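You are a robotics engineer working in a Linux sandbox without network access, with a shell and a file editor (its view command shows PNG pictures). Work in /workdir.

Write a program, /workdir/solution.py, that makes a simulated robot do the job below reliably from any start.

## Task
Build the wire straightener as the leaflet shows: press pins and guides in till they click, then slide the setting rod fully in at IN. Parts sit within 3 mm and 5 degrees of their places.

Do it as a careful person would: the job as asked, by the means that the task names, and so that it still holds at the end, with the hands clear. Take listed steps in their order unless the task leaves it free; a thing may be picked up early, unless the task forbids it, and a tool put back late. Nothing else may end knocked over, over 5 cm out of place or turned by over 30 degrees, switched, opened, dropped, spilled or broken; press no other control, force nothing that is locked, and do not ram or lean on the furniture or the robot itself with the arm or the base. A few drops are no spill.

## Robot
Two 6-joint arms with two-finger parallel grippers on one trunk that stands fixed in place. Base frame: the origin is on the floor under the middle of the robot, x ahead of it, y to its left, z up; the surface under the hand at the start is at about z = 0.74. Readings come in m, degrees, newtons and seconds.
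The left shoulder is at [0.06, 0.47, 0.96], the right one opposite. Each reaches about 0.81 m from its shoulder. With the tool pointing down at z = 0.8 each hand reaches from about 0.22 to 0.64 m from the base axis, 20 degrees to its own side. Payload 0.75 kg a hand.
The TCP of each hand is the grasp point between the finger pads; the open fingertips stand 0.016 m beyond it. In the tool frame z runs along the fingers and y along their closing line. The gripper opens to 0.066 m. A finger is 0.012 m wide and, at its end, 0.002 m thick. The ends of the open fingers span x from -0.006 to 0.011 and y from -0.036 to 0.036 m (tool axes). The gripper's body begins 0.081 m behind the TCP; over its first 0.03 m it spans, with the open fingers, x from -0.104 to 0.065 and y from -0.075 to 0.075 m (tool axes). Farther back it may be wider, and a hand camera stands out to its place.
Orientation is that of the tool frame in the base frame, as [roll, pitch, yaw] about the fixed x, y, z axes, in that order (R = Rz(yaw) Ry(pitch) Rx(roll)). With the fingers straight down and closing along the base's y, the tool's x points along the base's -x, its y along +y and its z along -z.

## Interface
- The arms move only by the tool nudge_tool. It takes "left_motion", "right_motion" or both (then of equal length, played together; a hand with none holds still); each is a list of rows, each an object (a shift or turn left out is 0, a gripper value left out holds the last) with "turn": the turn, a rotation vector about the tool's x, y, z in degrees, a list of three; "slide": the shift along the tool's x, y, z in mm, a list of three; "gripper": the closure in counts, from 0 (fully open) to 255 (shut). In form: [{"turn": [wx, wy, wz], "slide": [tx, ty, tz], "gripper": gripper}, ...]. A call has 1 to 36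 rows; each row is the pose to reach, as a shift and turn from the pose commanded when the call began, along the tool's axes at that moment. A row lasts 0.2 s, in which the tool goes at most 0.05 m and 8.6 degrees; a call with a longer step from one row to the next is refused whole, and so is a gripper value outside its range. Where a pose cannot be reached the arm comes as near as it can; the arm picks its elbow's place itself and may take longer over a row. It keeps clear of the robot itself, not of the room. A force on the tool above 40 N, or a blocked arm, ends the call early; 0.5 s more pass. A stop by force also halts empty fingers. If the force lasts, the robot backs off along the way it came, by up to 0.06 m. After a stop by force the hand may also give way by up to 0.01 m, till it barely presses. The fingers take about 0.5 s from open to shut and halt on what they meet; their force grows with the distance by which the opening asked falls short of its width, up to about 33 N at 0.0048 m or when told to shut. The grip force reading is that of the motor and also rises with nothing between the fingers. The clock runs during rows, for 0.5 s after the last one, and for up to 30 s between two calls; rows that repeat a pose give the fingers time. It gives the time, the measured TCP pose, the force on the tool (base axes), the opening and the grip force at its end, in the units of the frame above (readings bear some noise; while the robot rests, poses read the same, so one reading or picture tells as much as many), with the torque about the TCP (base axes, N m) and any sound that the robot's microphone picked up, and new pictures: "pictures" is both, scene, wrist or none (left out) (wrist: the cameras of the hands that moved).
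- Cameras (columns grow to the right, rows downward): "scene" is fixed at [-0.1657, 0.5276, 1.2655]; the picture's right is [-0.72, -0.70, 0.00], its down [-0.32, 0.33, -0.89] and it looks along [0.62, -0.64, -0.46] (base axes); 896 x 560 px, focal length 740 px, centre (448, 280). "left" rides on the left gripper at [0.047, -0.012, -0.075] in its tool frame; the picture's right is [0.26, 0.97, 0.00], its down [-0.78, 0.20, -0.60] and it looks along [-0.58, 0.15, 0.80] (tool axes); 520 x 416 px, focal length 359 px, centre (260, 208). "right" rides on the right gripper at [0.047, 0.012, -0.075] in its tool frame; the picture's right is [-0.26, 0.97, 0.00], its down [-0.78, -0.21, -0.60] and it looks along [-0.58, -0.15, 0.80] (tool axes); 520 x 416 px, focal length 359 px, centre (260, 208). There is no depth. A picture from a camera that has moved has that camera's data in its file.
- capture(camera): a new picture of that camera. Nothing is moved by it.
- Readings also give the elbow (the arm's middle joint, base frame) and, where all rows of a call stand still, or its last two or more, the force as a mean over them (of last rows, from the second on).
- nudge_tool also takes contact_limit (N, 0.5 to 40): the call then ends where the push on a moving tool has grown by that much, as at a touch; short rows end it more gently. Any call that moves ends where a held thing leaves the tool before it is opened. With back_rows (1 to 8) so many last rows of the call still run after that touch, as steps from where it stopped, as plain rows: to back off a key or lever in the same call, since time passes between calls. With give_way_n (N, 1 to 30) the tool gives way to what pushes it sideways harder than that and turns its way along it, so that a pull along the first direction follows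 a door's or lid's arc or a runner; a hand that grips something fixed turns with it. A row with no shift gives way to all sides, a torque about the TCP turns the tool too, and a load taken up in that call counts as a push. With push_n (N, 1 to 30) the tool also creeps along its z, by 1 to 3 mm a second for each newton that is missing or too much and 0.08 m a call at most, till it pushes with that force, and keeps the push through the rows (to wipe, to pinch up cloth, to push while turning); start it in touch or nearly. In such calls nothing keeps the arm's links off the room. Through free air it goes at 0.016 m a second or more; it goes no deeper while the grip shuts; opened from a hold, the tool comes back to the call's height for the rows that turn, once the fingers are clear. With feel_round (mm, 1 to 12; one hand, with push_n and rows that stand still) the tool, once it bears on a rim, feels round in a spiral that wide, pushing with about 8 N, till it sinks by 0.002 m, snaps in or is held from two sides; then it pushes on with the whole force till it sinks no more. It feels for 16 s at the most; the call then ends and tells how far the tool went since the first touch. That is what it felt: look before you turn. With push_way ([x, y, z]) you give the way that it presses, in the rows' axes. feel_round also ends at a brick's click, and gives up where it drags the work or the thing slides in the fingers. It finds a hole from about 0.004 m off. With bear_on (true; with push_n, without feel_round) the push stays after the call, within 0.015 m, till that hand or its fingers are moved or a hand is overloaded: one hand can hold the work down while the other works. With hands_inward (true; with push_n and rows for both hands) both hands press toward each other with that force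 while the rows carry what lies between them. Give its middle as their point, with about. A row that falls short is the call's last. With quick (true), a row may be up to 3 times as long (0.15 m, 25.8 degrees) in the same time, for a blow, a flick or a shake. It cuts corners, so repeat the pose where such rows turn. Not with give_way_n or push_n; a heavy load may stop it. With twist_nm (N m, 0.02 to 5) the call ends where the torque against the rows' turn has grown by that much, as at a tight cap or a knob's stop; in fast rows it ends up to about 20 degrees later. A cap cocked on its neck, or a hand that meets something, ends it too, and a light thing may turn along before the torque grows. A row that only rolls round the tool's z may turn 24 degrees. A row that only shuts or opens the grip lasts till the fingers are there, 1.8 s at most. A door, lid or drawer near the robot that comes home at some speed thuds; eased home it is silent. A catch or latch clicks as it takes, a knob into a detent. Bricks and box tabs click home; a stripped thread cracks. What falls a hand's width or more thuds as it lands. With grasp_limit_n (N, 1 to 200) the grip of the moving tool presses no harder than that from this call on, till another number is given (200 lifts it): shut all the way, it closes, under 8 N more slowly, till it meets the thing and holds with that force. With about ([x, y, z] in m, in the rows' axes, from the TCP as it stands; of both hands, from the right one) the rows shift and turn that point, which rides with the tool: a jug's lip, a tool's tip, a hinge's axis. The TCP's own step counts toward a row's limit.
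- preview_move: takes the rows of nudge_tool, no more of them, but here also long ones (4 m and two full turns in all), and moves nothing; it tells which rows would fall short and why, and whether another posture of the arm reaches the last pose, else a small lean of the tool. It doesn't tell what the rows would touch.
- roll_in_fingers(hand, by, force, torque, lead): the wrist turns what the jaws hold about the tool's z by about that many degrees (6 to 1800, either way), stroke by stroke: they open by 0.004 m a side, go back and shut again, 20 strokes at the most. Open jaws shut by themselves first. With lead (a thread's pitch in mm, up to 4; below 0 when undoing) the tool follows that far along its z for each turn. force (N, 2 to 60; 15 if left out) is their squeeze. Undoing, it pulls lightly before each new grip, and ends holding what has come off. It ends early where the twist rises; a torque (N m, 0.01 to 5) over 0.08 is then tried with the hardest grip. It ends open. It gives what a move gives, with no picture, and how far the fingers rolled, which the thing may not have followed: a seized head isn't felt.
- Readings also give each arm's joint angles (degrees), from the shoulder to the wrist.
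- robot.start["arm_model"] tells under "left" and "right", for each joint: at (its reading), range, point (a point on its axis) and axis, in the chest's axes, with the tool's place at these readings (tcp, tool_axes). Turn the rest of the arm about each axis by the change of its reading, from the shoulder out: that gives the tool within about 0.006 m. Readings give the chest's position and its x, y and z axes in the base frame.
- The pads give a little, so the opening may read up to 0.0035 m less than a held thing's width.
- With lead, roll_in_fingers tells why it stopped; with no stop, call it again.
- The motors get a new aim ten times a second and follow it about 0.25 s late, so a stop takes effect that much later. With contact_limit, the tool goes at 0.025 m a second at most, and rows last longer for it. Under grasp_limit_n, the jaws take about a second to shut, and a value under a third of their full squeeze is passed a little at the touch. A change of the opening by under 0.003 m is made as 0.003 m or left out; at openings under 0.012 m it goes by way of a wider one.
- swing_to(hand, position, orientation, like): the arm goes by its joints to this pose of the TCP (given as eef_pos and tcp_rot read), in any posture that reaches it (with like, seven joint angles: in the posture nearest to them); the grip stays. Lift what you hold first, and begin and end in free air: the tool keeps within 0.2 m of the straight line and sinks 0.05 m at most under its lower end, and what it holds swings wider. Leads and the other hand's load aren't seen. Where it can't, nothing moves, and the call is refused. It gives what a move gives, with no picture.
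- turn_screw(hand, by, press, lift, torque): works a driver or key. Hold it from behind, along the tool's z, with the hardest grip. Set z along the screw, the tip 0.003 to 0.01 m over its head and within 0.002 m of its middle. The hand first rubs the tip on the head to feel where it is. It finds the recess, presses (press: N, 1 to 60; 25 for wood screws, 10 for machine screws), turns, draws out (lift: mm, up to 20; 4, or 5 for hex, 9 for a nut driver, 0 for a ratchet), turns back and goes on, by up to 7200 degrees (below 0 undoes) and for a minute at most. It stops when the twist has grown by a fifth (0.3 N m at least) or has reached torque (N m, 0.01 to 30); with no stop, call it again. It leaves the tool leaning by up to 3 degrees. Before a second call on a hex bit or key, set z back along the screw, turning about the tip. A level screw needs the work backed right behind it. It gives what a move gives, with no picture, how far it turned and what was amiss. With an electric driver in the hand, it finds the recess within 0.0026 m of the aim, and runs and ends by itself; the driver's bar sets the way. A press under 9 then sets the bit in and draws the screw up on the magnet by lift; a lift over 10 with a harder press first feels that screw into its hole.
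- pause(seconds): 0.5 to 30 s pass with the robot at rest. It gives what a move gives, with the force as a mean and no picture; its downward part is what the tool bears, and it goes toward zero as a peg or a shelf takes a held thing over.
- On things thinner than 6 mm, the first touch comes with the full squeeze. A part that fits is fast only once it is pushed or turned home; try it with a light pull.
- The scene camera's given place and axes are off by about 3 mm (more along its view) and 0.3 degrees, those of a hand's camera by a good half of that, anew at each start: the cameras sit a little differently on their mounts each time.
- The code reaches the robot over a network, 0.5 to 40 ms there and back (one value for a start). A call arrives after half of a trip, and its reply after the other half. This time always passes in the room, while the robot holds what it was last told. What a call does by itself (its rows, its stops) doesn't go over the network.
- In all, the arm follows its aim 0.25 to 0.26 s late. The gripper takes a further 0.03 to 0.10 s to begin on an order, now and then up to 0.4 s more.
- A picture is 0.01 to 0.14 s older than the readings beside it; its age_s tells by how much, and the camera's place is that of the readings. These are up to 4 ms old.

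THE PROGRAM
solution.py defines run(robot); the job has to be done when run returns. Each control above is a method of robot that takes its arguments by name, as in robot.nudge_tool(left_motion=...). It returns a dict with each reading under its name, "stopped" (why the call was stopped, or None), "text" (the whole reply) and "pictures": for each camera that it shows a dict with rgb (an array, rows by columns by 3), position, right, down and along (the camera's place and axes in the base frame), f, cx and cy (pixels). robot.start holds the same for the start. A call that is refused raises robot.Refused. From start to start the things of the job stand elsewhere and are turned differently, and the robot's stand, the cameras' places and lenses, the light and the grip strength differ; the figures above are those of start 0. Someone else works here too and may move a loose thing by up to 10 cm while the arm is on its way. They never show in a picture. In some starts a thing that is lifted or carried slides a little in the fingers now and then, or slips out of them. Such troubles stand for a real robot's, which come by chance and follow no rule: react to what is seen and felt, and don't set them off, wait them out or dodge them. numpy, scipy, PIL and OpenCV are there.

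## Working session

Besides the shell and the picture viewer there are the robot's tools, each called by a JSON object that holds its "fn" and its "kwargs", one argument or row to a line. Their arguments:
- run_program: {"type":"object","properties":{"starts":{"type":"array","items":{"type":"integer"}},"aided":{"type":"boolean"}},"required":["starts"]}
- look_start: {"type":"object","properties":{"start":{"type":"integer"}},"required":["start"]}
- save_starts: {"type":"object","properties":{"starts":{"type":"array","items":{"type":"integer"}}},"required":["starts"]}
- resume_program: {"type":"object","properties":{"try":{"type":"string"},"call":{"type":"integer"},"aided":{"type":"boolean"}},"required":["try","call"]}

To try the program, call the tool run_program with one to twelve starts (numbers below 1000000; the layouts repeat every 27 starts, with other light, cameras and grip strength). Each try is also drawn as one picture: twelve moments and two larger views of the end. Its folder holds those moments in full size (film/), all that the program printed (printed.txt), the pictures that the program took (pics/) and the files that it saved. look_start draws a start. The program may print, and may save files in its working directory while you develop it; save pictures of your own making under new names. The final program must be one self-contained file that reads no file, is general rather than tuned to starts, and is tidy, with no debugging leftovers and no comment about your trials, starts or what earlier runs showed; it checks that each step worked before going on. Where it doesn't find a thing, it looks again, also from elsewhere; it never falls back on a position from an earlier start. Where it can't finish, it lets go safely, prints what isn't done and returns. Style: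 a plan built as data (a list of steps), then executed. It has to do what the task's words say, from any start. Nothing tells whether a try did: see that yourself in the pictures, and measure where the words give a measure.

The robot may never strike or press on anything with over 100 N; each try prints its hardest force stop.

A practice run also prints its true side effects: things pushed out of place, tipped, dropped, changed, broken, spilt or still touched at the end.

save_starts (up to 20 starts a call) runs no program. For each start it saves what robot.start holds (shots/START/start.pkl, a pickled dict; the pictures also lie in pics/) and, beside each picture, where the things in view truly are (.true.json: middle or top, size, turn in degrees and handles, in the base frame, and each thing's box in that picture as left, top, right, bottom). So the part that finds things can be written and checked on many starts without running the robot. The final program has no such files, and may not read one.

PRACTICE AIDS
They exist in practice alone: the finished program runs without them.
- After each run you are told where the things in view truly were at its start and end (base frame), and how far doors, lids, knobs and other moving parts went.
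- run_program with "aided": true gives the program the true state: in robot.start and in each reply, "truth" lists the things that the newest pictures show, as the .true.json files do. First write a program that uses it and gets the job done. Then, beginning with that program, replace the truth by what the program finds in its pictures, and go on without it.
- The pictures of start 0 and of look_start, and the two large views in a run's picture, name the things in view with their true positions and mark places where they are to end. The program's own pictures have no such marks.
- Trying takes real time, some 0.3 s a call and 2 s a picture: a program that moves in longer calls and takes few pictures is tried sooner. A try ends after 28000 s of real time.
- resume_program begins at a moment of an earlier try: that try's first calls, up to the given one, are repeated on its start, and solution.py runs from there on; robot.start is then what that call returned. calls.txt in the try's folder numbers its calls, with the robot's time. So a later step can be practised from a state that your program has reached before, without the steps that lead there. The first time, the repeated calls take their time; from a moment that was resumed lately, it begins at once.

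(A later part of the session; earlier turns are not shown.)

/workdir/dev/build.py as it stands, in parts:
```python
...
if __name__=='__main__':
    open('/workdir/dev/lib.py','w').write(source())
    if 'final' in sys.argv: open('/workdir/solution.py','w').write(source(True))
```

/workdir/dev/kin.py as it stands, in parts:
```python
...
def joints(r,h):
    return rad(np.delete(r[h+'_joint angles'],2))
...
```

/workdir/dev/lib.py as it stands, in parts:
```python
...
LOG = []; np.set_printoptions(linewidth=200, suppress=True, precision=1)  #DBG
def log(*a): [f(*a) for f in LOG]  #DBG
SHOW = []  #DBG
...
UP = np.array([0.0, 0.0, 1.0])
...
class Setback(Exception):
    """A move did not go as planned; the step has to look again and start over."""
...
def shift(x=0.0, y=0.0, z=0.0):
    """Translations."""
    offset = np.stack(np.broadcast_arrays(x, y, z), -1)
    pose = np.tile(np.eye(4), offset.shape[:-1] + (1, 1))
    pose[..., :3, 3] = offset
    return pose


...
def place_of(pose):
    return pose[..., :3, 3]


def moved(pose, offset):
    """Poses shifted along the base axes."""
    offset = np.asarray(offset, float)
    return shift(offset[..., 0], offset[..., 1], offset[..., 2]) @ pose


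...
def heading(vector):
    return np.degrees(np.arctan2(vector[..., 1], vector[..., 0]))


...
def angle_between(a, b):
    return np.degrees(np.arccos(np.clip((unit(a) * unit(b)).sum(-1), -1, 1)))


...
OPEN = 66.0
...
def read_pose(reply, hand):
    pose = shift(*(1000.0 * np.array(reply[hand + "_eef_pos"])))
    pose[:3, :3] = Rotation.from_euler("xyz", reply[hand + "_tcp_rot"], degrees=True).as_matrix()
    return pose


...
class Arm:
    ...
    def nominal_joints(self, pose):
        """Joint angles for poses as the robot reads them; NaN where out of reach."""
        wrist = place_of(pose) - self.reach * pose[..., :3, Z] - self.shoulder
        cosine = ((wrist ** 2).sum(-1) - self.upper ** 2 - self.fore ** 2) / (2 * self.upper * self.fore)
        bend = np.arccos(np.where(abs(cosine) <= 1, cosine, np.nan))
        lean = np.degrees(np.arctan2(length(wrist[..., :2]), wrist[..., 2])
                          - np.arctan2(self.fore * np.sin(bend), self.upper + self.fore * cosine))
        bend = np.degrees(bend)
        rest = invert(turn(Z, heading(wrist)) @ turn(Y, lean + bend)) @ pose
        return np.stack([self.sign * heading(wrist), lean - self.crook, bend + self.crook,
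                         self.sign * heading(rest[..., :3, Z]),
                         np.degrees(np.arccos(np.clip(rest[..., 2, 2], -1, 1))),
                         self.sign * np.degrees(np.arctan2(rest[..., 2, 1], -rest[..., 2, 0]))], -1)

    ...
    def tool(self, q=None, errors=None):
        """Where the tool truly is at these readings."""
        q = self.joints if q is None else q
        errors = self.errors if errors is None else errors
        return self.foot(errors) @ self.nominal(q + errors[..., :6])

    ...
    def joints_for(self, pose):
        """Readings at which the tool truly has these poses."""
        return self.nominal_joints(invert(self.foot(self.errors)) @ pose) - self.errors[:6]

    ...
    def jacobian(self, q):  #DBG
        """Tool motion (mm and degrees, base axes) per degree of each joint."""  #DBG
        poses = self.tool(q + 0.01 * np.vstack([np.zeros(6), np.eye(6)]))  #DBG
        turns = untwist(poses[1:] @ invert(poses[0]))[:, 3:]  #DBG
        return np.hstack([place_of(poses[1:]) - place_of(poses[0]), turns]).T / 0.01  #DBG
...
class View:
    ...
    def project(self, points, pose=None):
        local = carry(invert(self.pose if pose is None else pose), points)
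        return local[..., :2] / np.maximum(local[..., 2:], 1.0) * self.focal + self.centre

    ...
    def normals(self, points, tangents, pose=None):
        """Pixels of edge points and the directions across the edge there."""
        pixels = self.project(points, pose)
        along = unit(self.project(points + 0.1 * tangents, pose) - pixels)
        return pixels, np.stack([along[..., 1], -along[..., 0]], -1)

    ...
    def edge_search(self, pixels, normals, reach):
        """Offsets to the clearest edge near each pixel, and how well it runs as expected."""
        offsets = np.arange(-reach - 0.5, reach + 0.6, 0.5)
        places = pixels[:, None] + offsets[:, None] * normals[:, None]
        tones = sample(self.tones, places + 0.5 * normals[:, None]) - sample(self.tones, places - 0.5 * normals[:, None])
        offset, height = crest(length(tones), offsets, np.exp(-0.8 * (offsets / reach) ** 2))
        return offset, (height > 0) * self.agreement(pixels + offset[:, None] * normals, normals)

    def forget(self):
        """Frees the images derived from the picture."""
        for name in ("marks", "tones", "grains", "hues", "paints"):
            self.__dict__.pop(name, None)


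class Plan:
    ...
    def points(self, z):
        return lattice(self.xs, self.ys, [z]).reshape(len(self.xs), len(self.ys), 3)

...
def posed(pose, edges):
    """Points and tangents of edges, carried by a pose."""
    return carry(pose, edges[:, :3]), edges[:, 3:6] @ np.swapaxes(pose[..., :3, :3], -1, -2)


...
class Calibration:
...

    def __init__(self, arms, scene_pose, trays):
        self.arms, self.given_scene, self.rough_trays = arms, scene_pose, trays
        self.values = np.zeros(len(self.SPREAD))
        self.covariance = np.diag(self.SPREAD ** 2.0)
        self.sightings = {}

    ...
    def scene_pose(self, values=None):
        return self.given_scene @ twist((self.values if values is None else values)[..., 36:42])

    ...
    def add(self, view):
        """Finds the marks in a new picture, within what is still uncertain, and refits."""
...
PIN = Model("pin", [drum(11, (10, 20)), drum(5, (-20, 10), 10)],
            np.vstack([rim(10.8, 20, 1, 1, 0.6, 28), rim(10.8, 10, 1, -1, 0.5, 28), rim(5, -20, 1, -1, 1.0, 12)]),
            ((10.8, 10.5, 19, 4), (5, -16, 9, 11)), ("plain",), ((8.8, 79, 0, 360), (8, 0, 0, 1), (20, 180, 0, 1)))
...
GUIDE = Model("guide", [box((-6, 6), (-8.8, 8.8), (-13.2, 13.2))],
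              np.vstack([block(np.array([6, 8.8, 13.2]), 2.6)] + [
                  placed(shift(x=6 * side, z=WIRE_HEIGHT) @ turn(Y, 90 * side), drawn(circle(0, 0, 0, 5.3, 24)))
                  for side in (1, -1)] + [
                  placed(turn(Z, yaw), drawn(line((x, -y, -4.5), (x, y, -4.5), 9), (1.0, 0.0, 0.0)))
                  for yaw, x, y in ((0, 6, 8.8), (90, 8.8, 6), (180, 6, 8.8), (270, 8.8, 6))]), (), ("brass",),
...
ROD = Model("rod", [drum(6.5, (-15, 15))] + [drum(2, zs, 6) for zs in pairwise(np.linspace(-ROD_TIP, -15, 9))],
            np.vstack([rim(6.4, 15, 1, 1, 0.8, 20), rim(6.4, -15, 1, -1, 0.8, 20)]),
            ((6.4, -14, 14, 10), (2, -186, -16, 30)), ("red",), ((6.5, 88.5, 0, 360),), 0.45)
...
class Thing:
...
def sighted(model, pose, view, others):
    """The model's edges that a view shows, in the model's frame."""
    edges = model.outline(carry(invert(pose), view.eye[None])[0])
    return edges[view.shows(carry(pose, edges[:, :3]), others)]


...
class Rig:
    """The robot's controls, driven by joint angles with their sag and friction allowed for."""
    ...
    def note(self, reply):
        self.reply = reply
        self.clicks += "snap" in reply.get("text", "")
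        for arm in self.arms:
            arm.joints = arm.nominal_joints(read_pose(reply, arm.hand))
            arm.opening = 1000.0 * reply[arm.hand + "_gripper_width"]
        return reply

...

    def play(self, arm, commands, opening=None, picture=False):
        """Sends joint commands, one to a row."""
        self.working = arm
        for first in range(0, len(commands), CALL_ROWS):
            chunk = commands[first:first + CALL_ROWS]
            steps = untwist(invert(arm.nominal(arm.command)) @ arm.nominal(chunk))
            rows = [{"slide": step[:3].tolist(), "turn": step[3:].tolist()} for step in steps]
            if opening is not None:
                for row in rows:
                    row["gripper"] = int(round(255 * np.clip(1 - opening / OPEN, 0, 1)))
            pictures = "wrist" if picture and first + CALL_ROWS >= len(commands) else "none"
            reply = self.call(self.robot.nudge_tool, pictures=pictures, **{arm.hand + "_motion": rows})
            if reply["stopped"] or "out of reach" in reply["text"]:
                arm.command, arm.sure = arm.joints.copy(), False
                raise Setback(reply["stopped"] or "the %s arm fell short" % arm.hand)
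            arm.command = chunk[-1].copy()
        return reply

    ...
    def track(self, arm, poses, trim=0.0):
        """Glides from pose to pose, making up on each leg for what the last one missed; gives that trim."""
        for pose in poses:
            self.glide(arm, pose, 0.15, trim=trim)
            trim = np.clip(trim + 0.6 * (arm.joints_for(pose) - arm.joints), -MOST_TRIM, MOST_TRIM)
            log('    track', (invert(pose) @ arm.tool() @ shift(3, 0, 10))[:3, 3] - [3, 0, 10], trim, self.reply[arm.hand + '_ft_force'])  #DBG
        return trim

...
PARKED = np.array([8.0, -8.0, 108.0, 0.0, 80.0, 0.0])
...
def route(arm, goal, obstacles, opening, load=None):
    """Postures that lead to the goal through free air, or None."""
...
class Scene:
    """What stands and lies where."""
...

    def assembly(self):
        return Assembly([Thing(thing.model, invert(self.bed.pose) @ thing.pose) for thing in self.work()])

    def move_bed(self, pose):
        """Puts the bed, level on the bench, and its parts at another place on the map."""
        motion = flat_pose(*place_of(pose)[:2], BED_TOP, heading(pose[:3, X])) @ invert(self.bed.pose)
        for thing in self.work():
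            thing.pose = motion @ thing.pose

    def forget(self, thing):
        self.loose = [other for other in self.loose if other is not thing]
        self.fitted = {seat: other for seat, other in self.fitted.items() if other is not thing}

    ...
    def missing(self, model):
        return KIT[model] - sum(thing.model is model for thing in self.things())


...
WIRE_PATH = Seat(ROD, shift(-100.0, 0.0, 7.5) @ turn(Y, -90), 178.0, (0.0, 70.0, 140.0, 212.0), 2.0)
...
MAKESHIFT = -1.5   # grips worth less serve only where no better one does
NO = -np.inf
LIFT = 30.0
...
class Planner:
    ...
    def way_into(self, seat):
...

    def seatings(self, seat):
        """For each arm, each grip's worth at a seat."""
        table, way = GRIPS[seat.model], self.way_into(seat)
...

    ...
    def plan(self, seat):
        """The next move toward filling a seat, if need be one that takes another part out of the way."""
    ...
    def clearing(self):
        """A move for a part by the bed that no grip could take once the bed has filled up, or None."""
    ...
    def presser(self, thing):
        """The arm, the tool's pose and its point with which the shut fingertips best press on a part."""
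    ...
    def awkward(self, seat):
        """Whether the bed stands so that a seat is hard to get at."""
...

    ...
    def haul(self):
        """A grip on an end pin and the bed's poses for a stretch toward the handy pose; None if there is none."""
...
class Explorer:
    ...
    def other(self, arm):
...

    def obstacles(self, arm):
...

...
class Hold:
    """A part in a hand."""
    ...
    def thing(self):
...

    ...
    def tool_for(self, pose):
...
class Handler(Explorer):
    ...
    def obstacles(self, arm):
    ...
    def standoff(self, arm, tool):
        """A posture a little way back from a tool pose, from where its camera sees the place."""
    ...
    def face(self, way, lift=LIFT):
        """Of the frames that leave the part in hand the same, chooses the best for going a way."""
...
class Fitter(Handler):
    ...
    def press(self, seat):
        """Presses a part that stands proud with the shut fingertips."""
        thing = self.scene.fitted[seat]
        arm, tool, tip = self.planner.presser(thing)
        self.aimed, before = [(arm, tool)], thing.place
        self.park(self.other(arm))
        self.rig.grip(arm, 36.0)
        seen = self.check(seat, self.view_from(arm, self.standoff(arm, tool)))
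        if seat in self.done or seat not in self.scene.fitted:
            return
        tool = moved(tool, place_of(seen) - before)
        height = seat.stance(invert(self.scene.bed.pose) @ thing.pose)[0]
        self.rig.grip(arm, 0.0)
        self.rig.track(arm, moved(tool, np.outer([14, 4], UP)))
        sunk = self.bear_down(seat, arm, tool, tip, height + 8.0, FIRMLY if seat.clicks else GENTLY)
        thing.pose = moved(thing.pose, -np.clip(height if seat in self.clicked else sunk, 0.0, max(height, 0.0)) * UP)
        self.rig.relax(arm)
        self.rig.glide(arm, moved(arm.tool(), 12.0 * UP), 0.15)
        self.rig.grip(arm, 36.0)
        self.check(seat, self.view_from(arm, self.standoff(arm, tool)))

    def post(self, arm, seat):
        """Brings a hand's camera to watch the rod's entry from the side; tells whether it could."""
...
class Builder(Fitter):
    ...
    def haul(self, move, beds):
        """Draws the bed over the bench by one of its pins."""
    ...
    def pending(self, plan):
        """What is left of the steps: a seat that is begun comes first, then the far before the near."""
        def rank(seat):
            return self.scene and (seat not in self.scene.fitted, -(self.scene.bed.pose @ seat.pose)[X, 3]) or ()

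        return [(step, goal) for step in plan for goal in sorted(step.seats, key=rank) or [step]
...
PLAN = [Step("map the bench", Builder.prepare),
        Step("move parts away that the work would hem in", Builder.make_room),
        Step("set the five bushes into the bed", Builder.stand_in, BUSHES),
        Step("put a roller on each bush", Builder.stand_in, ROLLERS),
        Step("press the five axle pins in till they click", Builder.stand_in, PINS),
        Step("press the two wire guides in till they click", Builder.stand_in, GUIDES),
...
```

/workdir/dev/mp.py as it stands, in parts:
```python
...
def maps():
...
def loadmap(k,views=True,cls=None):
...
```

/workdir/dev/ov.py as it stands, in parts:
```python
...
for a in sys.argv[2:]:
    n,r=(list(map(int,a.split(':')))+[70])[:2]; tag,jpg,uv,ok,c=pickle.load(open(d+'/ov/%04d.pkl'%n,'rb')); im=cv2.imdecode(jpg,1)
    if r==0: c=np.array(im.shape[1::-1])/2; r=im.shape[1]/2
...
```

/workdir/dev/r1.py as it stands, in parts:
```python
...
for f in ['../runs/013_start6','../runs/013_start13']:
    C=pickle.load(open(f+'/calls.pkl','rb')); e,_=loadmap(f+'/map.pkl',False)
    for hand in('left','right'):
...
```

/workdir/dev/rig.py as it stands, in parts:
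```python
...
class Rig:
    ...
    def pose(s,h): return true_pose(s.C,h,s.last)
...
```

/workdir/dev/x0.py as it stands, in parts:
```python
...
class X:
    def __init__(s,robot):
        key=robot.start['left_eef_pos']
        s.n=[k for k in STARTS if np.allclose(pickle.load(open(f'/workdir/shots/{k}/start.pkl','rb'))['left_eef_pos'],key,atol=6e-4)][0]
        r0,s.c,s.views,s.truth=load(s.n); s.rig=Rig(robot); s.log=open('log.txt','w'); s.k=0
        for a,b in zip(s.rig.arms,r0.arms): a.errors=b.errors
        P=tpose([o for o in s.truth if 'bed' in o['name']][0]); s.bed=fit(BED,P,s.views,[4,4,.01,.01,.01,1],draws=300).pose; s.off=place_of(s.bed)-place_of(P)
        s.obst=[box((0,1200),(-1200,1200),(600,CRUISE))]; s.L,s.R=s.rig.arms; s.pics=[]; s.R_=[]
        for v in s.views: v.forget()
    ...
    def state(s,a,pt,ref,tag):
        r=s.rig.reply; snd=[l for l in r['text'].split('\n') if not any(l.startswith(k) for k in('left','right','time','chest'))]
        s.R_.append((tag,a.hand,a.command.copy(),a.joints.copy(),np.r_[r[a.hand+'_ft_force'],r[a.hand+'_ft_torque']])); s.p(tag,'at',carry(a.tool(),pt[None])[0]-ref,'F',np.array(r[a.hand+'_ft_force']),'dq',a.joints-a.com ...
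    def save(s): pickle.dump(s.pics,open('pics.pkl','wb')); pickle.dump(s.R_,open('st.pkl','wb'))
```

```bash
cd /workdir; python - <<'EOF'
def sub(f,a,b,n=1):
    s=open(f).read(); assert a in s,(f,a); open(f,'w').write(s.replace(a,b,n))
sub('src/m_work.py','''        thing.pose = moved(thing.pose, -np.clip(height if seat''','''        if height < 1.5:
            self.clicked.add(seat)   # it was down already and has taken the whole force
        thing.pose = moved(thing.pose, -np.clip(height if seat''')
sub('src/z_run.py','''            return self.scene and (seat not in self.scene.fitted, -(self.scene.bed.pose @ seat.pose)[X, 3]) or ()
''','''            return (seat not in self.scene.fitted, -(self.scene.bed.pose @ seat.pose)[X, 3]) if self.scene else ()
''')
EOF
cat > dev/harness.py <<'EOF'
"""Development wrapper: logs, overlays, state dumps and resuming."""
import sys,pickle,time,traceback,os,types,shutil,glob
def load():
    lib=types.ModuleType('lib'); sys.modules['lib']=lib; src=open('/workdir/dev/lib.py').read(); open('lib.py','w').write(src); exec(compile(src,os.path.abspath('lib.py'),'exec'),lib.__dict__); return lib
def allseats(L): return L.BUSHES+L.ROLLERS+L.PINS+L.GUIDES+[L.WIRE_PATH]
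class Proxy:
    def __init__(s,robot,st,start=None): s.r=robot; s.st=st; s.start=start or robot.start; s.Refused=robot.Refused
    def __getattr__(s,name):
        f=getattr(s.r,name)
        def g(**a):
            r=f(**a); s.st.count+=1
            for l in r.get('text','').split('\n'):
                if l.startswith('heard') or 'out of reach' in l or 'short' in l: print('      [%s]'%l[:200],file=s.st.f)
            if r.get('stopped'): print('      [STOPPED %s]'%r['stopped'][:200],file=s.st.f)
            return r
        return g
def state(L,b):
    S=allseats(L); sc=b.scene; fit=list(sc.fitted.values())
    return dict(errors=[a.errors for a in b.arms],commands=[a.command for a in b.arms],sure=[a.sure for a in b.arms],joints=[a.joints for a in b.arms],tints=[b.tints.get(a) for a in b.arms+[None]],
      things=[(t.model.name,t.pose) for t in sc.things() if t not in fit],fitted=[(S.index(k),t.pose) for k,t in sc.fitted.items()],clicked=[S.index(k) for k in b.clicked],done=[S.index(k) for k in b.done if k in S],scene_pose=b.calibration.scene_pose())
def restore(L,b,d):
    S=allseats(L); M={m.name:m for m in list(L.KIT)+[L.STATION,L.LEAFLET,L.STAND,L.BED]}
    sc=b.scene=L.Scene(L.np.array([P for n,P in d['things'] if n=='tray']))
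    for n,P in d['things']:
        if n in('station','leaflet','stand','bed'): setattr(sc,n,L.Thing(M[n],P))
        elif n!='tray': sc.loose.append(L.Thing(M[n],P))
    sc.fitted={S[k]:L.Thing(S[k].model,P) for k,P in d['fitted']}; b.clicked={S[k] for k in d['clicked']}; b.done={S[k] for k in d['done']}|set(L.PLAN[:1])
    for a,e,c,s,q in zip(b.arms,d['errors'],d['commands'],d['sure'],d['joints']): a.errors,a.command,a.sure,a.joints=e,c,s,q
    b.tints=dict(zip(b.arms+[None],d['tints'])); b.calibration=types.SimpleNamespace(scene_pose=lambda:d['scene_pose'])
def attach(L,robot,cls=None):
    np,cv2=L.np,L.cv2; f=open('log.txt','w'); calls=[]; n=[0]; os.makedirs('ov',exist_ok=True); st=types.SimpleNamespace(b=None,calls=calls,f=f,count=0,points={})
    L.LOG.append(lambda *a:print(*(('%.2f'%x if isinstance(x,float) else x) for x in a),file=f,flush=True))
    def show(tag,views,model,pose,others):
        for view in views:
            e=L.sighted(model,pose,view,others); uv,nn=view.normals(*L.posed(pose,e))
            if len(e): off,cl=view.edge_search(uv,nn,1.5)
            else: off=cl=np.zeros(0)
            n[0]+=1; pickle.dump((tag,cv2.imencode('.jpg',view.rgb[...,::-1],[1,95])[1],uv,(cl>.25)&(abs(off)<1),view.project(L.place_of(pose)[None])[0],
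                dict(cam=view.pose,f=view.focal,c=view.centre,pose=pose,model=getattr(model,'name','assembly'),joints=view.joints,hand=view.arm and view.arm.hand,opening=view.arm and view.arm.opening,blockers=[(s.corners.astype('f4'),s.planes.astype('f4')) for s in view.blockers])),open('ov/%04d.pkl'%n[0],'wb'))
            print('      #%d c%d'%(n[0],st.count),file=f)
    L.SHOW.append(show); play=L.Rig.play
    def play2(self,arm,commands,opening=None,picture=False):
        q0=arm.joints.copy()
        try: return play(self,arm,commands,opening,picture)
        finally:
            r=self.reply; J=arm.jacobian(arm.joints); F=np.array(r[arm.hand+'_ft_force']); T=np.array(r[arm.hand+'_ft_torque'])
            calls.append((arm.hand,sys._getframe(1).f_code.co_name,sys._getframe(2).f_code.co_name,q0,np.array(commands)[-3:],arm.joints.copy(),J[:3].T@F*np.degrees(.001)+J[3:].T@T,F,bool(st.b and st.b.hold),st.count))
    L.Rig.play=play2
    start=None; found=None
    if robot.start['time_s']>1:
        for p in sorted(glob.glob('/workdir/runs/*/points.pkl')):
            for k,d in pickle.load(open(p,'rb')).items():
                if abs(d['time']-robot.start['time_s'])<15 and max(abs(np.subtract(robot.start[h+'_eef_pos'],d['eef'][h])).max() for h in('left','right'))<3e-4: found=(p,k,d)
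        start=pickle.load(open(found[2]['origin'],'rb'))['start']; st.count=found[1]; print('RESUMED',found[:2],file=f)
    b=st.b=(cls or L.Builder)(Proxy(robot,st,start)); mb=b.map_bench; st.origin=None
    if found: restore(L,b,found[2]); b.rig.note(robot.start); st.origin=found[2]['origin']; b.done|=set(L.PLAN[:2])
    def m(views):
        b.scene=mb(views); dump(L,b,views,'map.pkl'); L.log('MAP missing',[b.scene.missing(m) for m in L.KIT],'bed',b.scene.bed.place,L.heading(b.scene.bed.pose[:3,0])); return b.scene
    b.map_bench=m
    def checkpoint(b,goal):
        if b.scene and not b.hold:
            S=allseats(L); r=b.rig.reply; print('POINT c%d t%.0f'%(st.count,r['time_s']),(goal.model.name,S.index(goal)) if goal in S else '','done',sum(k in S for k in b.done),file=f,flush=True)
            st.points[st.count]=dict(state(L,b),time=r['time_s'],eef={h:r[h+'_eef_pos'] for h in('left','right')},origin=st.origin); pickle.dump(st.points,open('points.pkl','wb'))
    L.CHECKPOINT=checkpoint
    if not found:
        os.makedirs('/workdir/dbg/starts',exist_ok=True); st.origin='/workdir/dbg/starts/%d_%d.pkl'%(time.time(),abs(hash(tuple(robot.start['left_eef_pos'])))%10**8)
        pickle.dump(dict(start={k:v for k,v in robot.start.items() if k!='truth'}),open(st.origin,'wb'))
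    return st
def dump(L,e,views,name):
    cv2=L.cv2; s={k:v for k,v in e.rig.robot.start.items() if k!='truth'}
    pickle.dump(dict(state(L,e),start=s,views=[(None if v.arm is None else e.arms.index(v.arm),v.joints,v.pose,cv2.imencode('.png',v.rgb)[1],v.focal,v.centre,[(b.corners,b.planes) for b in v.blockers]) for v in views]),open(name,'wb'))
def guarded(st,fn):
    try: fn()
    except Exception: print(traceback.format_exc(),file=st.f,flush=True); print('EXCEPTION')
    finally:
        pickle.dump(st.calls,open('calls.pkl','wb')); print('END cpu %.0f sim %.0f calls %d'%(time.process_time(),st.b.rig.reply['time_s'],st.count),file=st.f,flush=True)
EOF
cat > dev/sol_whole.py <<'EOF'
import sys; sys.path.insert(0,'/workdir/dev')
import harness
def run(robot):
    L=harness.load(); st=harness.attach(L,robot); L.Builder=lambda robot:st.b
    harness.guarded(st,lambda:L.run(robot))
EOF
sed -i 's/tag,jpg,uv,ok,c=pickle.load(open(d+.\/ov\/%04d.pkl.%n,.rb.))/tag,jpg,uv,ok,c=pickle.load(open(d+"\/ov\/%04d.pkl"%n,"rb"))[:5]/' dev/ov.py
cat > dev/p1.py <<'EOF'
from mp import *
import sys
def way_ok(b,arm,goal,opening,load=None):
    if np.isnan(goal).any(): return False
    ob=b.obstacles(arm); ok=route(arm,goal,ob,opening,load) is not None
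    if not ok and route(arm,PARKED,ob,opening,load) is not None:
        arm.joints=PARKED.copy(); ok=route(arm,goal,ob,opening,load) is not None
    arm.joints=goal.copy(); return ok
def sim(k):
    b,_=loadmap(k,False,Builder); sc=b.scene; pl=b.planner; out=[]; t0=time.time(); b.done.add(PLAN[0]); n=Counter()
    def do(m,seat):
        arm=m.arm; tool=m.thing.pose@m.approach; o=b.other(arm); s=''
        if abs(o.joints-PARKED).max()>5 and not way_ok(b,o,PARKED,o.opening): s+='!park'
        arm.opening=min(OPEN,m.width+24)
        if not way_ok(b,arm,b.standoff(arm,tool),arm.opening): s+='!to'
        sc.forget(m.thing); b.hold=h=Hold(arm,Thing(m.thing.model,m.held),m.width); arm.opening=m.width; arm.joints=arm.joints_for(moved(tool,LIFT*UP))
        try:
            if m.stop is None: b.face(pl.way_into(seat),seat.lift); g=sc.bed.pose@seat.pose@shift(z=seat.way[-1] if seat is WIRE_PATH else seat.depth); hh=18; end=sc.bed.pose@seat.pose
            else: b.face([(m.stop,)]); g=end=m.stop; hh=LIFT
            if not way_ok(b,arm,arm.joints_for(moved(h.tool_for(g),hh*UP)),m.width,h.shape): s+='!carry'
            if seat is WIRE_PATH and m.stop is None:
                b.travel=lambda *a,**k:None; b.rig.grip=lambda *a:None; s+='' if b.post(o,seat) else '!post'
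            arm.opening=m.width+12; arm.joints=b.standoff(arm,moved(h.tool_for(end),10*UP))
        except Setback as e: s+='!face'; end=m.stop if m.stop is not None else sc.bed.pose@seat.pose
        b.hold=None; t=Thing(m.thing.model,end)
        out.append('%s%s%s%.0f/%.0f%s'%(t.model.name[:2] if t.model is ROD else t.model.name[0],arm.hand[0].upper(),('' if m.stop is None else '>')+'*'*(pl.least==NO),angle_between(tool[:3,2],-UP),m.worth,s))
        if m.stop is None:
            sc.fitted[seat]=t; b.done.add(seat)
            if t.model in(PIN,GUIDE):
                t.pose=moved(end,seat.way[0]*UP)
                try:
                    a,T,_=pl.presser(t); out[-1]+='p%s%.0f'%(a.hand[0],angle_between(T[:3,2],-UP))
                    if a is not arm: way_ok(b,arm,PARKED,arm.opening)
                    a.opening=36.
                    if not way_ok(b,a,b.standoff(a,T),36.): out[-1]+='!pr'
                except Setback: out[-1]+='!press'
                t.pose=end
        else: sc.loose.append(t)
    while b.pending(PLAN):
        step,goal=b.pending(PLAN)[0]; n[goal]+=1
        try:
            if n[goal]>12: raise Setback('loop')
            if goal is PLAN[1]:
                m=pl.clearing()
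                if m: out.append('clear:'); do(m,None)
                else: b.done.add(goal)
                continue
            if goal.model in(GUIDE,ROD):
                pl.least=MAKESHIFT; out.append('(%.1f)'%max(w.max() for w in pl.seatings(goal).values()))
                h=pl.awkward(goal) and pl.haul()
                if h: sc.move_bed(h[1][-1]); out.append('H%s%.0f'%(h[0].arm.hand[0],heading(sc.bed.pose[:3,0]))); continue
            do(pl.plan(goal),goal)
        except Setback as s:
            out.append('!!%s!!'%(s.args[0],)); b.done.add(goal)
            if isinstance(goal,Seat):
                L=[t for t in sc.loose if t.model is goal.model]; L and sc.forget(L[0]); sc.fitted[goal]=Thing(goal.model,sc.bed.pose@goal.pose)
    print(k,'%.0fs'%(time.time()-t0),sum('>' in o for o in out),' '.join(out),flush=True)
if __name__=='__main__':
    for k in list(map(int,sys.argv[1:])) or maps(): sim(k)
EOF
python dev/build.py; cd dev; export OMP_NUM_THREADS=1 OPENBLAS_NUM_THREADS=1; (timeout 550 python p1.py 0 1 2 3 4 5 6 7 8 > o1 2>&1 &) ; timeout 550 python p1.py 9 10 11 12 13 14 16 20 25 > o2 2>&1; sleep 20; cat o1 o2
```

```text
0 31s 3 bL45/15 bR35/18 bR35/15 bR32/11 bL*30/13 rL45/11 rR34/13 rL36/13 rL39/8 rL30/14 pR34/16pr40 pR35/18pr30 pL39/17pl30 pL39/15pr20 pR26/12pl20 (-inf) Hl-56 (5.6) gR>*1/14 (5.6) gR>45/16 (5.6) gR35/15!topr30 (9.5) gR>45/14 (9.5) gR40/13pl10 (8.8) roL19/19
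1 21s 2 bR35/18 bL40/16 bL46/15 bL40/17 bL45/11 rR34/13 rL46/12 rL>20/17 rR20/15 rL35/12 rL41/6 pR35/18pr30 pR44/18pr30 pR20/19pr20 pR29/16!carrypr20 pR26/10pr0 (-inf) Hr-126 (5.4) gR>2/19 (5.4) gL40/15pl40 (9.6) gR30/16pr0 (-inf) Hr-90 (9.1) roL18/19
2 19s 2 bR5/20 bR15/19 bL25/19 bL40/17 bL35/16 rL23/15 rL41/13 rL30/14 rL44/10 rL29/12 pR5/20pr0 pR29/15pr10 pR30/15pr20 pR25/13pr0 pR>*23/20 pR49/18pr10 (10.0) gR30/10pr0 (8.8) gR>0/16 (8.8) gR40/14pl10 (9.2) roL18/19
3 16s 1 bR35/17 bL31/18 bL20/19 bL35/17 bL25/17 rL41/13 rL30/14 rL19/15 rL29/13 rL30/11 pR35/18pr30 pR29/16pl30 pL29/15pl20 pR30/18pl20 pR31/15pl10 (6.7) gR>1/18 (6.7) gR40/12pr20 (9.1) !!no grip takes a guide to its seat!! (9.3) roL18/19
4 26s 5 bR35/18 bR25/19 bR25/19 bL>25/22 bR20/19 bL44/15 rR10/17 rR46/10 rL7/14 rL>35/17 rR10/16 rL46/11 pR35/18pr30 pR20/19pr20 pR34/17pr20 pR44/16pr10 pR26/14pr0 (-inf) Hr63 (-inf) Hr90 (10.0) gR>1/18 (10.0) gR45/12pr0 (6.4) gR>31/14 (6.4) gL45/12pl30 (9.2) roR>20/21 (9.2) roR14/17
5 27s 4 bR36/18 bR26/19 bR9/19 bR45/14 bR*40/11 rR30/14 rR26/14 rR9/15 rR40/11 rL>25/18 rR10/15 pR35/18pr30 pR19/19pr20 pR10/20pr10 pR21/13pr20 pR>30/17 pR49/18pr10 (-inf) Hr-93 (5.2) gR>29/15 (5.2) gR20/15pr20 (10.0) gR>15/16 (10.0) gR30/11pr0 (8.0) roL27/18
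6 26s 1 bL40/18 bL25/18 bL15/19 bL25/18 bL60/14 rL35/13 rL25/14 rL20/15 rL26/13 rL14/14 pR35/18pr30 pL45/17pl20 pL34/16pl10 pR35/18pl20 pL29/16pl10 (6.6) gR31/16pr20 (9.4) gR>29/17 (9.4) gL20/18pl10 (9.3) roL18/19
7 30s 4 bL20/19 bL15/19 bL4/20 bL24/19 bL30/12 rL51/15 rL9/15 rL5/15 rL31/13 rL31/12 pL20/19pl20 pL30/19pl10 pL34/16pl0 pR>4/21 pL59/17pl10 pR>15/20 pL59/17pl0 (5.0) Hl-90 (9.9) gR>0/18 (9.9) gL30/11pl0 (7.6) gR>45/11 (7.6) gR30/11pl10 (9.2) roL25/19
8 33s 4 bL40/18 bL25/19 bL40/16 bL35/16 bR*35/13 rL51/16 rL24/15 rR19/14 rR24/13 rL10/16 pR39/17pr30 pR39/17pl20 pR29/15pr10 pR30/15pr20 pR>*23/20 pR44/18pl10 (-inf) Hr94 (9.7) gR>0/17 (9.7) gR45/12pr0 (9.5) gR>*1/12 (9.5) gL45/11pl0 (9.2) roR>18/20 (-inf) Hr90 (-inf) !!no grip takes a rod to its seat!!
9 30s 3 bR30/18 bL40/17 bL30/18 bR40/15 bR*30/12 rR29/14 rL40/13 rL26/14 rL40/10 rL>*30/13 rL30/14 pR25/19pr30 pR40/18pr40 pR25/14pl20 pR19/10pr20 pR>*11/19 pR44/18pl20 (8.2) gR30/10pr10 (8.3) gR>*30/12 (8.3) gL30/13pl10 (9.2) roL18/19
10 26s 5 bL41/17 bL39/17 bL30/19 bR40/17 bL34/18 rL41/13 rL40/12 rL30/14 rL45/10 rL30/12 pR>40/20 pL34/16pl30 pR25/14pl40 pR>25/20 pL44/17pl30 pR40/17pr40 pR>26/20 pL44/17pl30 (5.6) gR>4/19 (5.6) gL35/15pl30 (7.7) gR>*29/12 (7.7) gR50/11pr30 (-inf) Hl-102 (9.2) roL18/19
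11 17s 3 bL40/17 bR30/18 bR20/19 bL34/17 bL50/14 rL40/13 rL45/9 rL>5/17 rR20/16 rL39/12 rL46/7 pR40/17pr40 pR30/18pr30 pR15/19pr20 pR24/16pr20 pR49/15pr20 (5.0) Hl-90 (6.7) gR>0/17 (6.7) gL40/12pl20 (9.9) gR>30/14 (9.9) gR40/12pr0 (9.2) roL22/19
12 17s 2 clear: rL>*46/9 bL35/18 bL25/19 bL15/19 bL25/17 bL30/12 rL40/14 rL31/14 rL19/15 rL25/14 rL14/14 pR35/18pr30 pL44/17pl20 pL29/16pl10 pR30/18pl20 pR34/16pl10 (6.8) gR41/16pr20 (9.4) gR>1/17 (9.4) gL30/12pl10 (9.3) roL18/19
13 24s 1 bR15/19 bL30/18 bL15/19 bL30/18 bL15/19 rL50/15 rL30/15 rL20/15 rR11/14 rL21/14 pR15/19pr10 pR25/19pr20 pR35/18pl10 pR41/16pr10 pR44/15pl10 (9.4) gR30/11pr0 (9.5) gR>0/16 (9.5) gL30/11pl0 (9.1) roL18/19
14 22s 1 bR35/17 bL40/16 bL35/18 bL*40/11 bR*50/10 rR36/13 rL17/16 rL30/13 rR46/10 rL30/12 pR35/18pr30 pL29/16pl40 pR50/14pl30 pR45/15pr30 pR27/10pl30 (5.8) gR35/10pr20 (7.2) gR>0/17 (7.2) gL35/12pl20 (9.2) roL18/19
16 20s 4 bR35/18 bL35/17 bL40/16 bL25/19 bR40/8 rL20/14 rL35/14 rR45/10 rL20/14 rL24/7 pR30/18pr30 pR35/18pr30 pR30/14pr20 pR40/13pl20 pR>4/21 pR44/18pl20 (5.7) gR>*0/12 (5.7) gR>40/17 (5.7) gR25/15pr20 (9.5) gR>31/12 (9.5) gL40/9pl10 (9.0) roL17/19
20 29s 3 bR1/20 bR10/20 bR20/19 bR40/15 bR*25/13 rR20/15 rR40/12 rR36/11 rL>35/17 rR5/16 rL>5/17 rR5/15 pR0/20pr0 pR54/18pr10 pR29/16pr10 pR24/16pr0 pR30/15pr0 (9.9) gR30/10pr0 (6.9) gR>*30/11 (6.9) gR15/17pr10 (6.5) roL40/15
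25 23s 3 bR40/17 bL30/18 bL20/19 bR41/13 bR>5/20 bL20/19 rL1/16 rL7/18 rL19/15 rL40/12 rL40/11 pR40/18pr40 pR34/16pl30 pR24/14pl20 pR35/18pl30 pR34/16pl20 (5.1) gR>30/15 (5.1) gR45/14pr30 (9.4) gR>1/17 (9.4) gL40/11pl10 (9.2) roL18/19
```

```bash
cd /workdir; cp dev/sol_whole.py solution.py
```

```text
(no output)
```

{"fn": "run_program", "kwargs": {
  "starts": [2,13,6,4]
}}

```text
start 2: the program ran to its end; ended at 2447 s after 1153 calls; force stops 1, the hardest at 40 N; side effects: none; picture: runs/017_start2/film.png
truly, at the start (base frame, m): orange straightener bed middle [0.49, -0.055, 0.751], turned -90.0 degrees; long bronze bush middle [0.281, 0.032, 0.75], turned -20.0 degrees; white grooved roller middle [0.569, 0.22, 0.747], turned -98.0 degrees; long bronze bush middle [0.281, 0.235, 0.75], turned -69.0 degrees; white grooved roller middle [0.337, 0.166, 0.763], turned 159.0 degrees; long bronze bush middle [0.608, 0.048, 0.75], turned -91.0 degrees; white grooved roller middle [0.482, 0.162, 0.763], turned -165.0 degrees; long bronze bush middle [0.338, 0.232, 0.75], turned 32.0 degrees; white grooved roller middle [0.273, 0.183, 0.755], turned 68.0 degrees; long bronze bush middle [0.403, -0.129, 0.75], turned -2.0 degrees; white grooved roller middle [0.565, 0.029, 0.747], turned -91.0 degrees; red-handled setting rod middle [0.351, -0.052, 0.77], turned 178.0 degrees; steel axle pin middle [0.283, -0.154, 0.749], turned 64.0 degrees; steel axle pin middle [0.317, -0.344, 0.749], turned 98.0 degrees; steel axle pin middle [0.394, -0.212, 0.764], turned 53.0 degrees; steel axle pin middle [0.382, -0.353, 0.749], turned -43.0 degrees
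truly, at the end (base frame, m): orange straightener bed middle [0.491, -0.055, 0.751], turned -90.0 degrees; long bronze bush middle [0.51, -0.107, 0.768], turned -69.0 degrees; white grooved roller middle [0.569, 0.22, 0.747], turned -98.0 degrees; long bronze bush middle [0.473, -0.03, 0.768], turned 69.0 degrees; white grooved roller middle [0.337, 0.166, 0.763], turned 159.0 degrees; long bronze bush middle [0.473, -0.08, 0.768], turned -105.0 degrees; white grooved roller middle [0.482, 0.162, 0.763], turned -165.0 degrees; long bronze bush middle [0.51, -0.005, 0.768], turned -52.0 degrees; white grooved roller middle [0.334, -0.243, 0.763], turned -50.0 degrees; long bronze bush middle [0.548, -0.128, 0.75], turned -42.0 degrees; red-handled setting rod middle [0.351, -0.052, 0.77], turned 178.0 degrees; steel axle pin middle [0.283, -0.154, 0.749], turned 64.0 degrees; steel axle pin middle [0.317, -0.344, 0.749], turned 98.0 degrees; steel axle pin middle [0.394, -0.212, 0.764], turned 53.0 degrees; steel axle pin middle [0.382, -0.353, 0.749], turned -43.0 degrees; steel axle pin middle [0.421, -0.171, 0.749], turned -174.0 degrees
Not done: set the five bushes into the bed (4 left).
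Not done: put a roller on each bush (5 left).
Not done: press the five axle pins in till they click (5 left).
Not done: press the two wire guides in till they click (2 left).
Not done: slide the setting rod fully in at IN.

start 13: the program ran to its end; ended at 2094 s after 1115 calls; force stops 0; side effects: none; picture: runs/017_start13/film.png
truly, at the start (base frame, m): orange straightener bed middle [0.496, -0.001, 0.751], turned -85.0 degrees; long bronze bush middle [0.271, 0.289, 0.75], turned -106.0 degrees; white grooved roller middle [0.32, 0.27, 0.747], turned -167.0 degrees; long bronze bush middle [0.452, 0.208, 0.766], turned 25.0 degrees; white grooved roller middle [0.619, 0.238, 0.747], turned -173.0 degrees; long bronze bush middle [0.283, -0.081, 0.75], turned 144.0 degrees; white grooved roller middle [0.554, 0.162, 0.763], turned -10.0 degrees; long bronze bush middle [0.376, 0.084, 0.75], turned 82.0 degrees; white grooved roller middle [0.271, 0.028, 0.747], turned -131.0 degrees; long bronze bush middle [0.266, 0.108, 0.75], turned 157.0 degrees; white grooved roller middle [0.565, 0.268, 0.757], turned -1.0 degrees; red-handled setting rod middle [0.344, -0.007, 0.77], turned -180.0 degrees; steel axle pin middle [0.332, -0.162, 0.764], turned 158.0 degrees; steel axle pin middle [0.311, -0.302, 0.749], turned -122.0 degrees; steel axle pin middle [0.394, -0.162, 0.764], turned 53.0 degrees; steel axle pin middle [0.45, -0.31, 0.749], turned -5.0 degrees
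truly, at the end (base frame, m): orange straightener bed middle [0.496, -0.001, 0.751], turned -85.0 degrees; white grooved roller middle [0.481, -0.027, 0.769], turned 87.0 degrees; long bronze bush middle [0.481, -0.027, 0.768], turned -128.0 degrees; white grooved roller middle [0.423, 0.143, 0.763], turned 3.0 degrees; white grooved roller middle [0.51, 0.05, 0.769], turned -19.0 degrees; long bronze bush middle [0.402, 0.045, 0.75], turned 109.0 degrees; white grooved roller middle [0.514, 0.001, 0.769], turned 146.0 degrees; long bronze bush middle [0.509, 0.05, 0.768], turned 25.0 degrees; white grooved roller middle [0.518, -0.049, 0.769], turned 154.0 degrees; red-handled setting rod middle [0.344, -0.007, 0.77], turned -180.0 degrees; steel axle pin middle [0.514, 0.001, 0.768], turned -44.0 degrees; steel axle pin middle [0.311, -0.302, 0.749], turned -122.0 degrees; steel axle pin middle [0.518, -0.049, 0.768], turned 52.0 degrees; steel axle pin middle [0.45, -0.31, 0.749], turned -5.0 degrees; steel axle pin middle [0.509, 0.05, 0.779], turned 2.0 degrees; brass wire guide middle [0.535, -0.281, 0.746], turned 118.0 degrees
Not done: set the five bushes into the bed (1 left).
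Not done: put a roller on each bush (3 left).
Not done: press the five axle pins in till they click (3 left).
Not done: press the two wire guides in till they click (2 left).
Not done: slide the setting rod fully in at IN.

start 6: the program ran to its end; ended at 2283 s after 1073 calls; force stops 0; side effects: none; picture: runs/017_start6/film.png
truly, at the start (base frame, m): orange straightener bed middle [0.54, 0.045, 0.751], turned -90.0 degrees; long bronze bush middle [0.412, 0.329, 0.75], turned -137.0 degrees; white grooved roller middle [0.56, 0.244, 0.763], turned -8.0 degrees; long bronze bush middle [0.481, 0.105, 0.75], turned -25.0 degrees; white grooved roller middle [0.63, 0.12, 0.747], turned 105.0 degrees; long bronze bush middle [0.428, 0.142, 0.75], turned -141.0 degrees; white grooved roller middle [0.634, 0.206, 0.763], turned -149.0 degrees; long bronze bush middle [0.542, 0.33, 0.748], turned 9.0 degrees; white grooved roller middle [0.503, 0.181, 0.763], turned 115.0 degrees; long bronze bush middle [0.349, 0.33, 0.75], turned -172.0 degrees; white grooved roller middle [0.634, 0.326, 0.747], turned 19.0 degrees; red-handled setting rod middle [0.394, 0.043, 0.77], turned 180.0 degrees; steel axle pin middle [0.317, -0.011, 0.749], turned 28.0 degrees; steel axle pin middle [0.336, -0.14, 0.749], turned -83.0 degrees; steel axle pin middle [0.483, -0.135, 0.764], turned 43.0 degrees; steel axle pin middle [0.471, -0.2, 0.764], turned -85.0 degrees
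truly, at the end (base frame, m): orange straightener bed middle [0.54, 0.045, 0.751], turned -90.0 degrees; white grooved roller middle [0.557, 0.095, 0.769], turned 94.0 degrees; long bronze bush middle [0.557, -0.005, 0.768], turned -102.0 degrees; white grooved roller middle [0.522, 0.07, 0.769], turned 142.0 degrees; long bronze bush middle [0.523, 0.07, 0.768], turned 17.0 degrees; white grooved roller middle [0.557, 0.045, 0.769], turned -166.0 degrees; long bronze bush middle [0.523, 0.02, 0.768], turned 178.0 degrees; white grooved roller middle [0.557, -0.005, 0.769], turned -153.0 degrees; long bronze bush middle [0.557, 0.045, 0.768], turned 5.0 degrees; white grooved roller middle [0.522, 0.02, 0.769], turned -45.0 degrees; red-handled setting rod middle [0.394, 0.043, 0.77], turned 180.0 degrees; steel axle pin middle [0.317, -0.011, 0.749], turned 28.0 degrees; steel axle pin middle [0.557, 0.095, 0.768], turned -163.0 degrees; steel axle pin middle [0.483, -0.135, 0.764], turned 43.0 degrees; steel axle pin middle [0.458, 0.03, 0.749], turned -82.0 degrees; steel axle pin middle [0.558, 0.148, 0.76], turned -89.0 degrees
Not done: put a roller on each bush (4 left).
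Not done: press the five axle pins in till they click (4 left).
Not done: press the two wire guides in till they click (2 left).
Not done: slide the setting rod fully in at IN.

start 4: the program ran to its end; ended at 1708 s after 879 calls; force stops 0; side effects: none; picture: runs/017_start4/film.png
truly, at the start (base frame, m): orange straightener bed middle [0.551, -0.079, 0.751], turned 26.0 degrees; long bronze bush middle [0.642, 0.232, 0.75], turned 123.0 degrees; white grooved roller middle [0.519, 0.21, 0.757], turned -171.0 degrees; long bronze bush middle [0.473, 0.022, 0.75], turned 17.0 degrees; white grooved roller middle [0.529, 0.051, 0.747], turned 120.0 degrees; long bronze bush middle [0.584, -0.22, 0.766], turned 97.0 degrees; white grooved roller middle [0.585, 0.072, 0.763], turned -10.0 degrees; long bronze bush middle [0.38, 0.115, 0.766], turned 171.0 degrees; white grooved roller middle [0.34, 0.062, 0.757], turned -72.0 degrees; long bronze bush middle [0.533, 0.119, 0.766], turned 61.0 degrees; white grooved roller middle [0.59, 0.198, 0.763], turned 40.0 degrees; red-handled setting rod middle [0.394, -0.058, 0.77], turned 178.0 degrees; steel axle pin middle [0.327, -0.288, 0.749], turned -92.0 degrees; steel axle pin middle [0.37, -0.377, 0.749], turned -48.0 degrees; steel axle pin middle [0.444, -0.212, 0.764], turned 53.0 degrees; steel axle pin middle [0.436, -0.341, 0.749], turned 171.0 degrees
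truly, at the end (base frame, m): orange straightener bed middle [0.551, -0.079, 0.751], turned 26.0 degrees; long bronze bush middle [0.501, -0.084, 0.768], turned 133.0 degrees; white grooved roller middle [0.543, -0.063, 0.769], turned 90.0 degrees; white grooved roller middle [0.581, -0.083, 0.769], turned 116.0 degrees; white grooved roller middle [0.536, -0.105, 0.769], turned -67.0 degrees; long bronze bush middle [0.536, -0.105, 0.768], turned 32.0 degrees; white grooved roller middle [0.573, -0.206, 0.763], turned 17.0 degrees; red-handled setting rod middle [0.393, -0.057, 0.77], turned 178.0 degrees; steel axle pin middle [0.327, -0.288, 0.749], turned -92.0 degrees; steel axle pin middle [0.37, -0.377, 0.749], turned -48.0 degrees; steel axle pin middle [0.588, -0.041, 0.768], turned -164.0 degrees; steel axle pin middle [0.543, -0.064, 0.774], turned -82.0 degrees; steel axle pin middle [0.581, -0.083, 0.768], turned -113.0 degrees; brass wire guide middle [0.494, -0.357, 0.746], turned 12.0 degrees; brass wire guide middle [0.633, -0.205, 0.746], turned -106.0 degrees; red timer cam middle [0.368, -0.438, 0.762], turned -101.0 degrees
Not done: set the five bushes into the bed (2 left).
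Not done: put a roller on each bush (3 left).
Not done: press the five axle pins in till they click (3 left).
Not done: press the two wire guides in till they click (2 left).
Not done: slide the setting rod fully in at IN.
```

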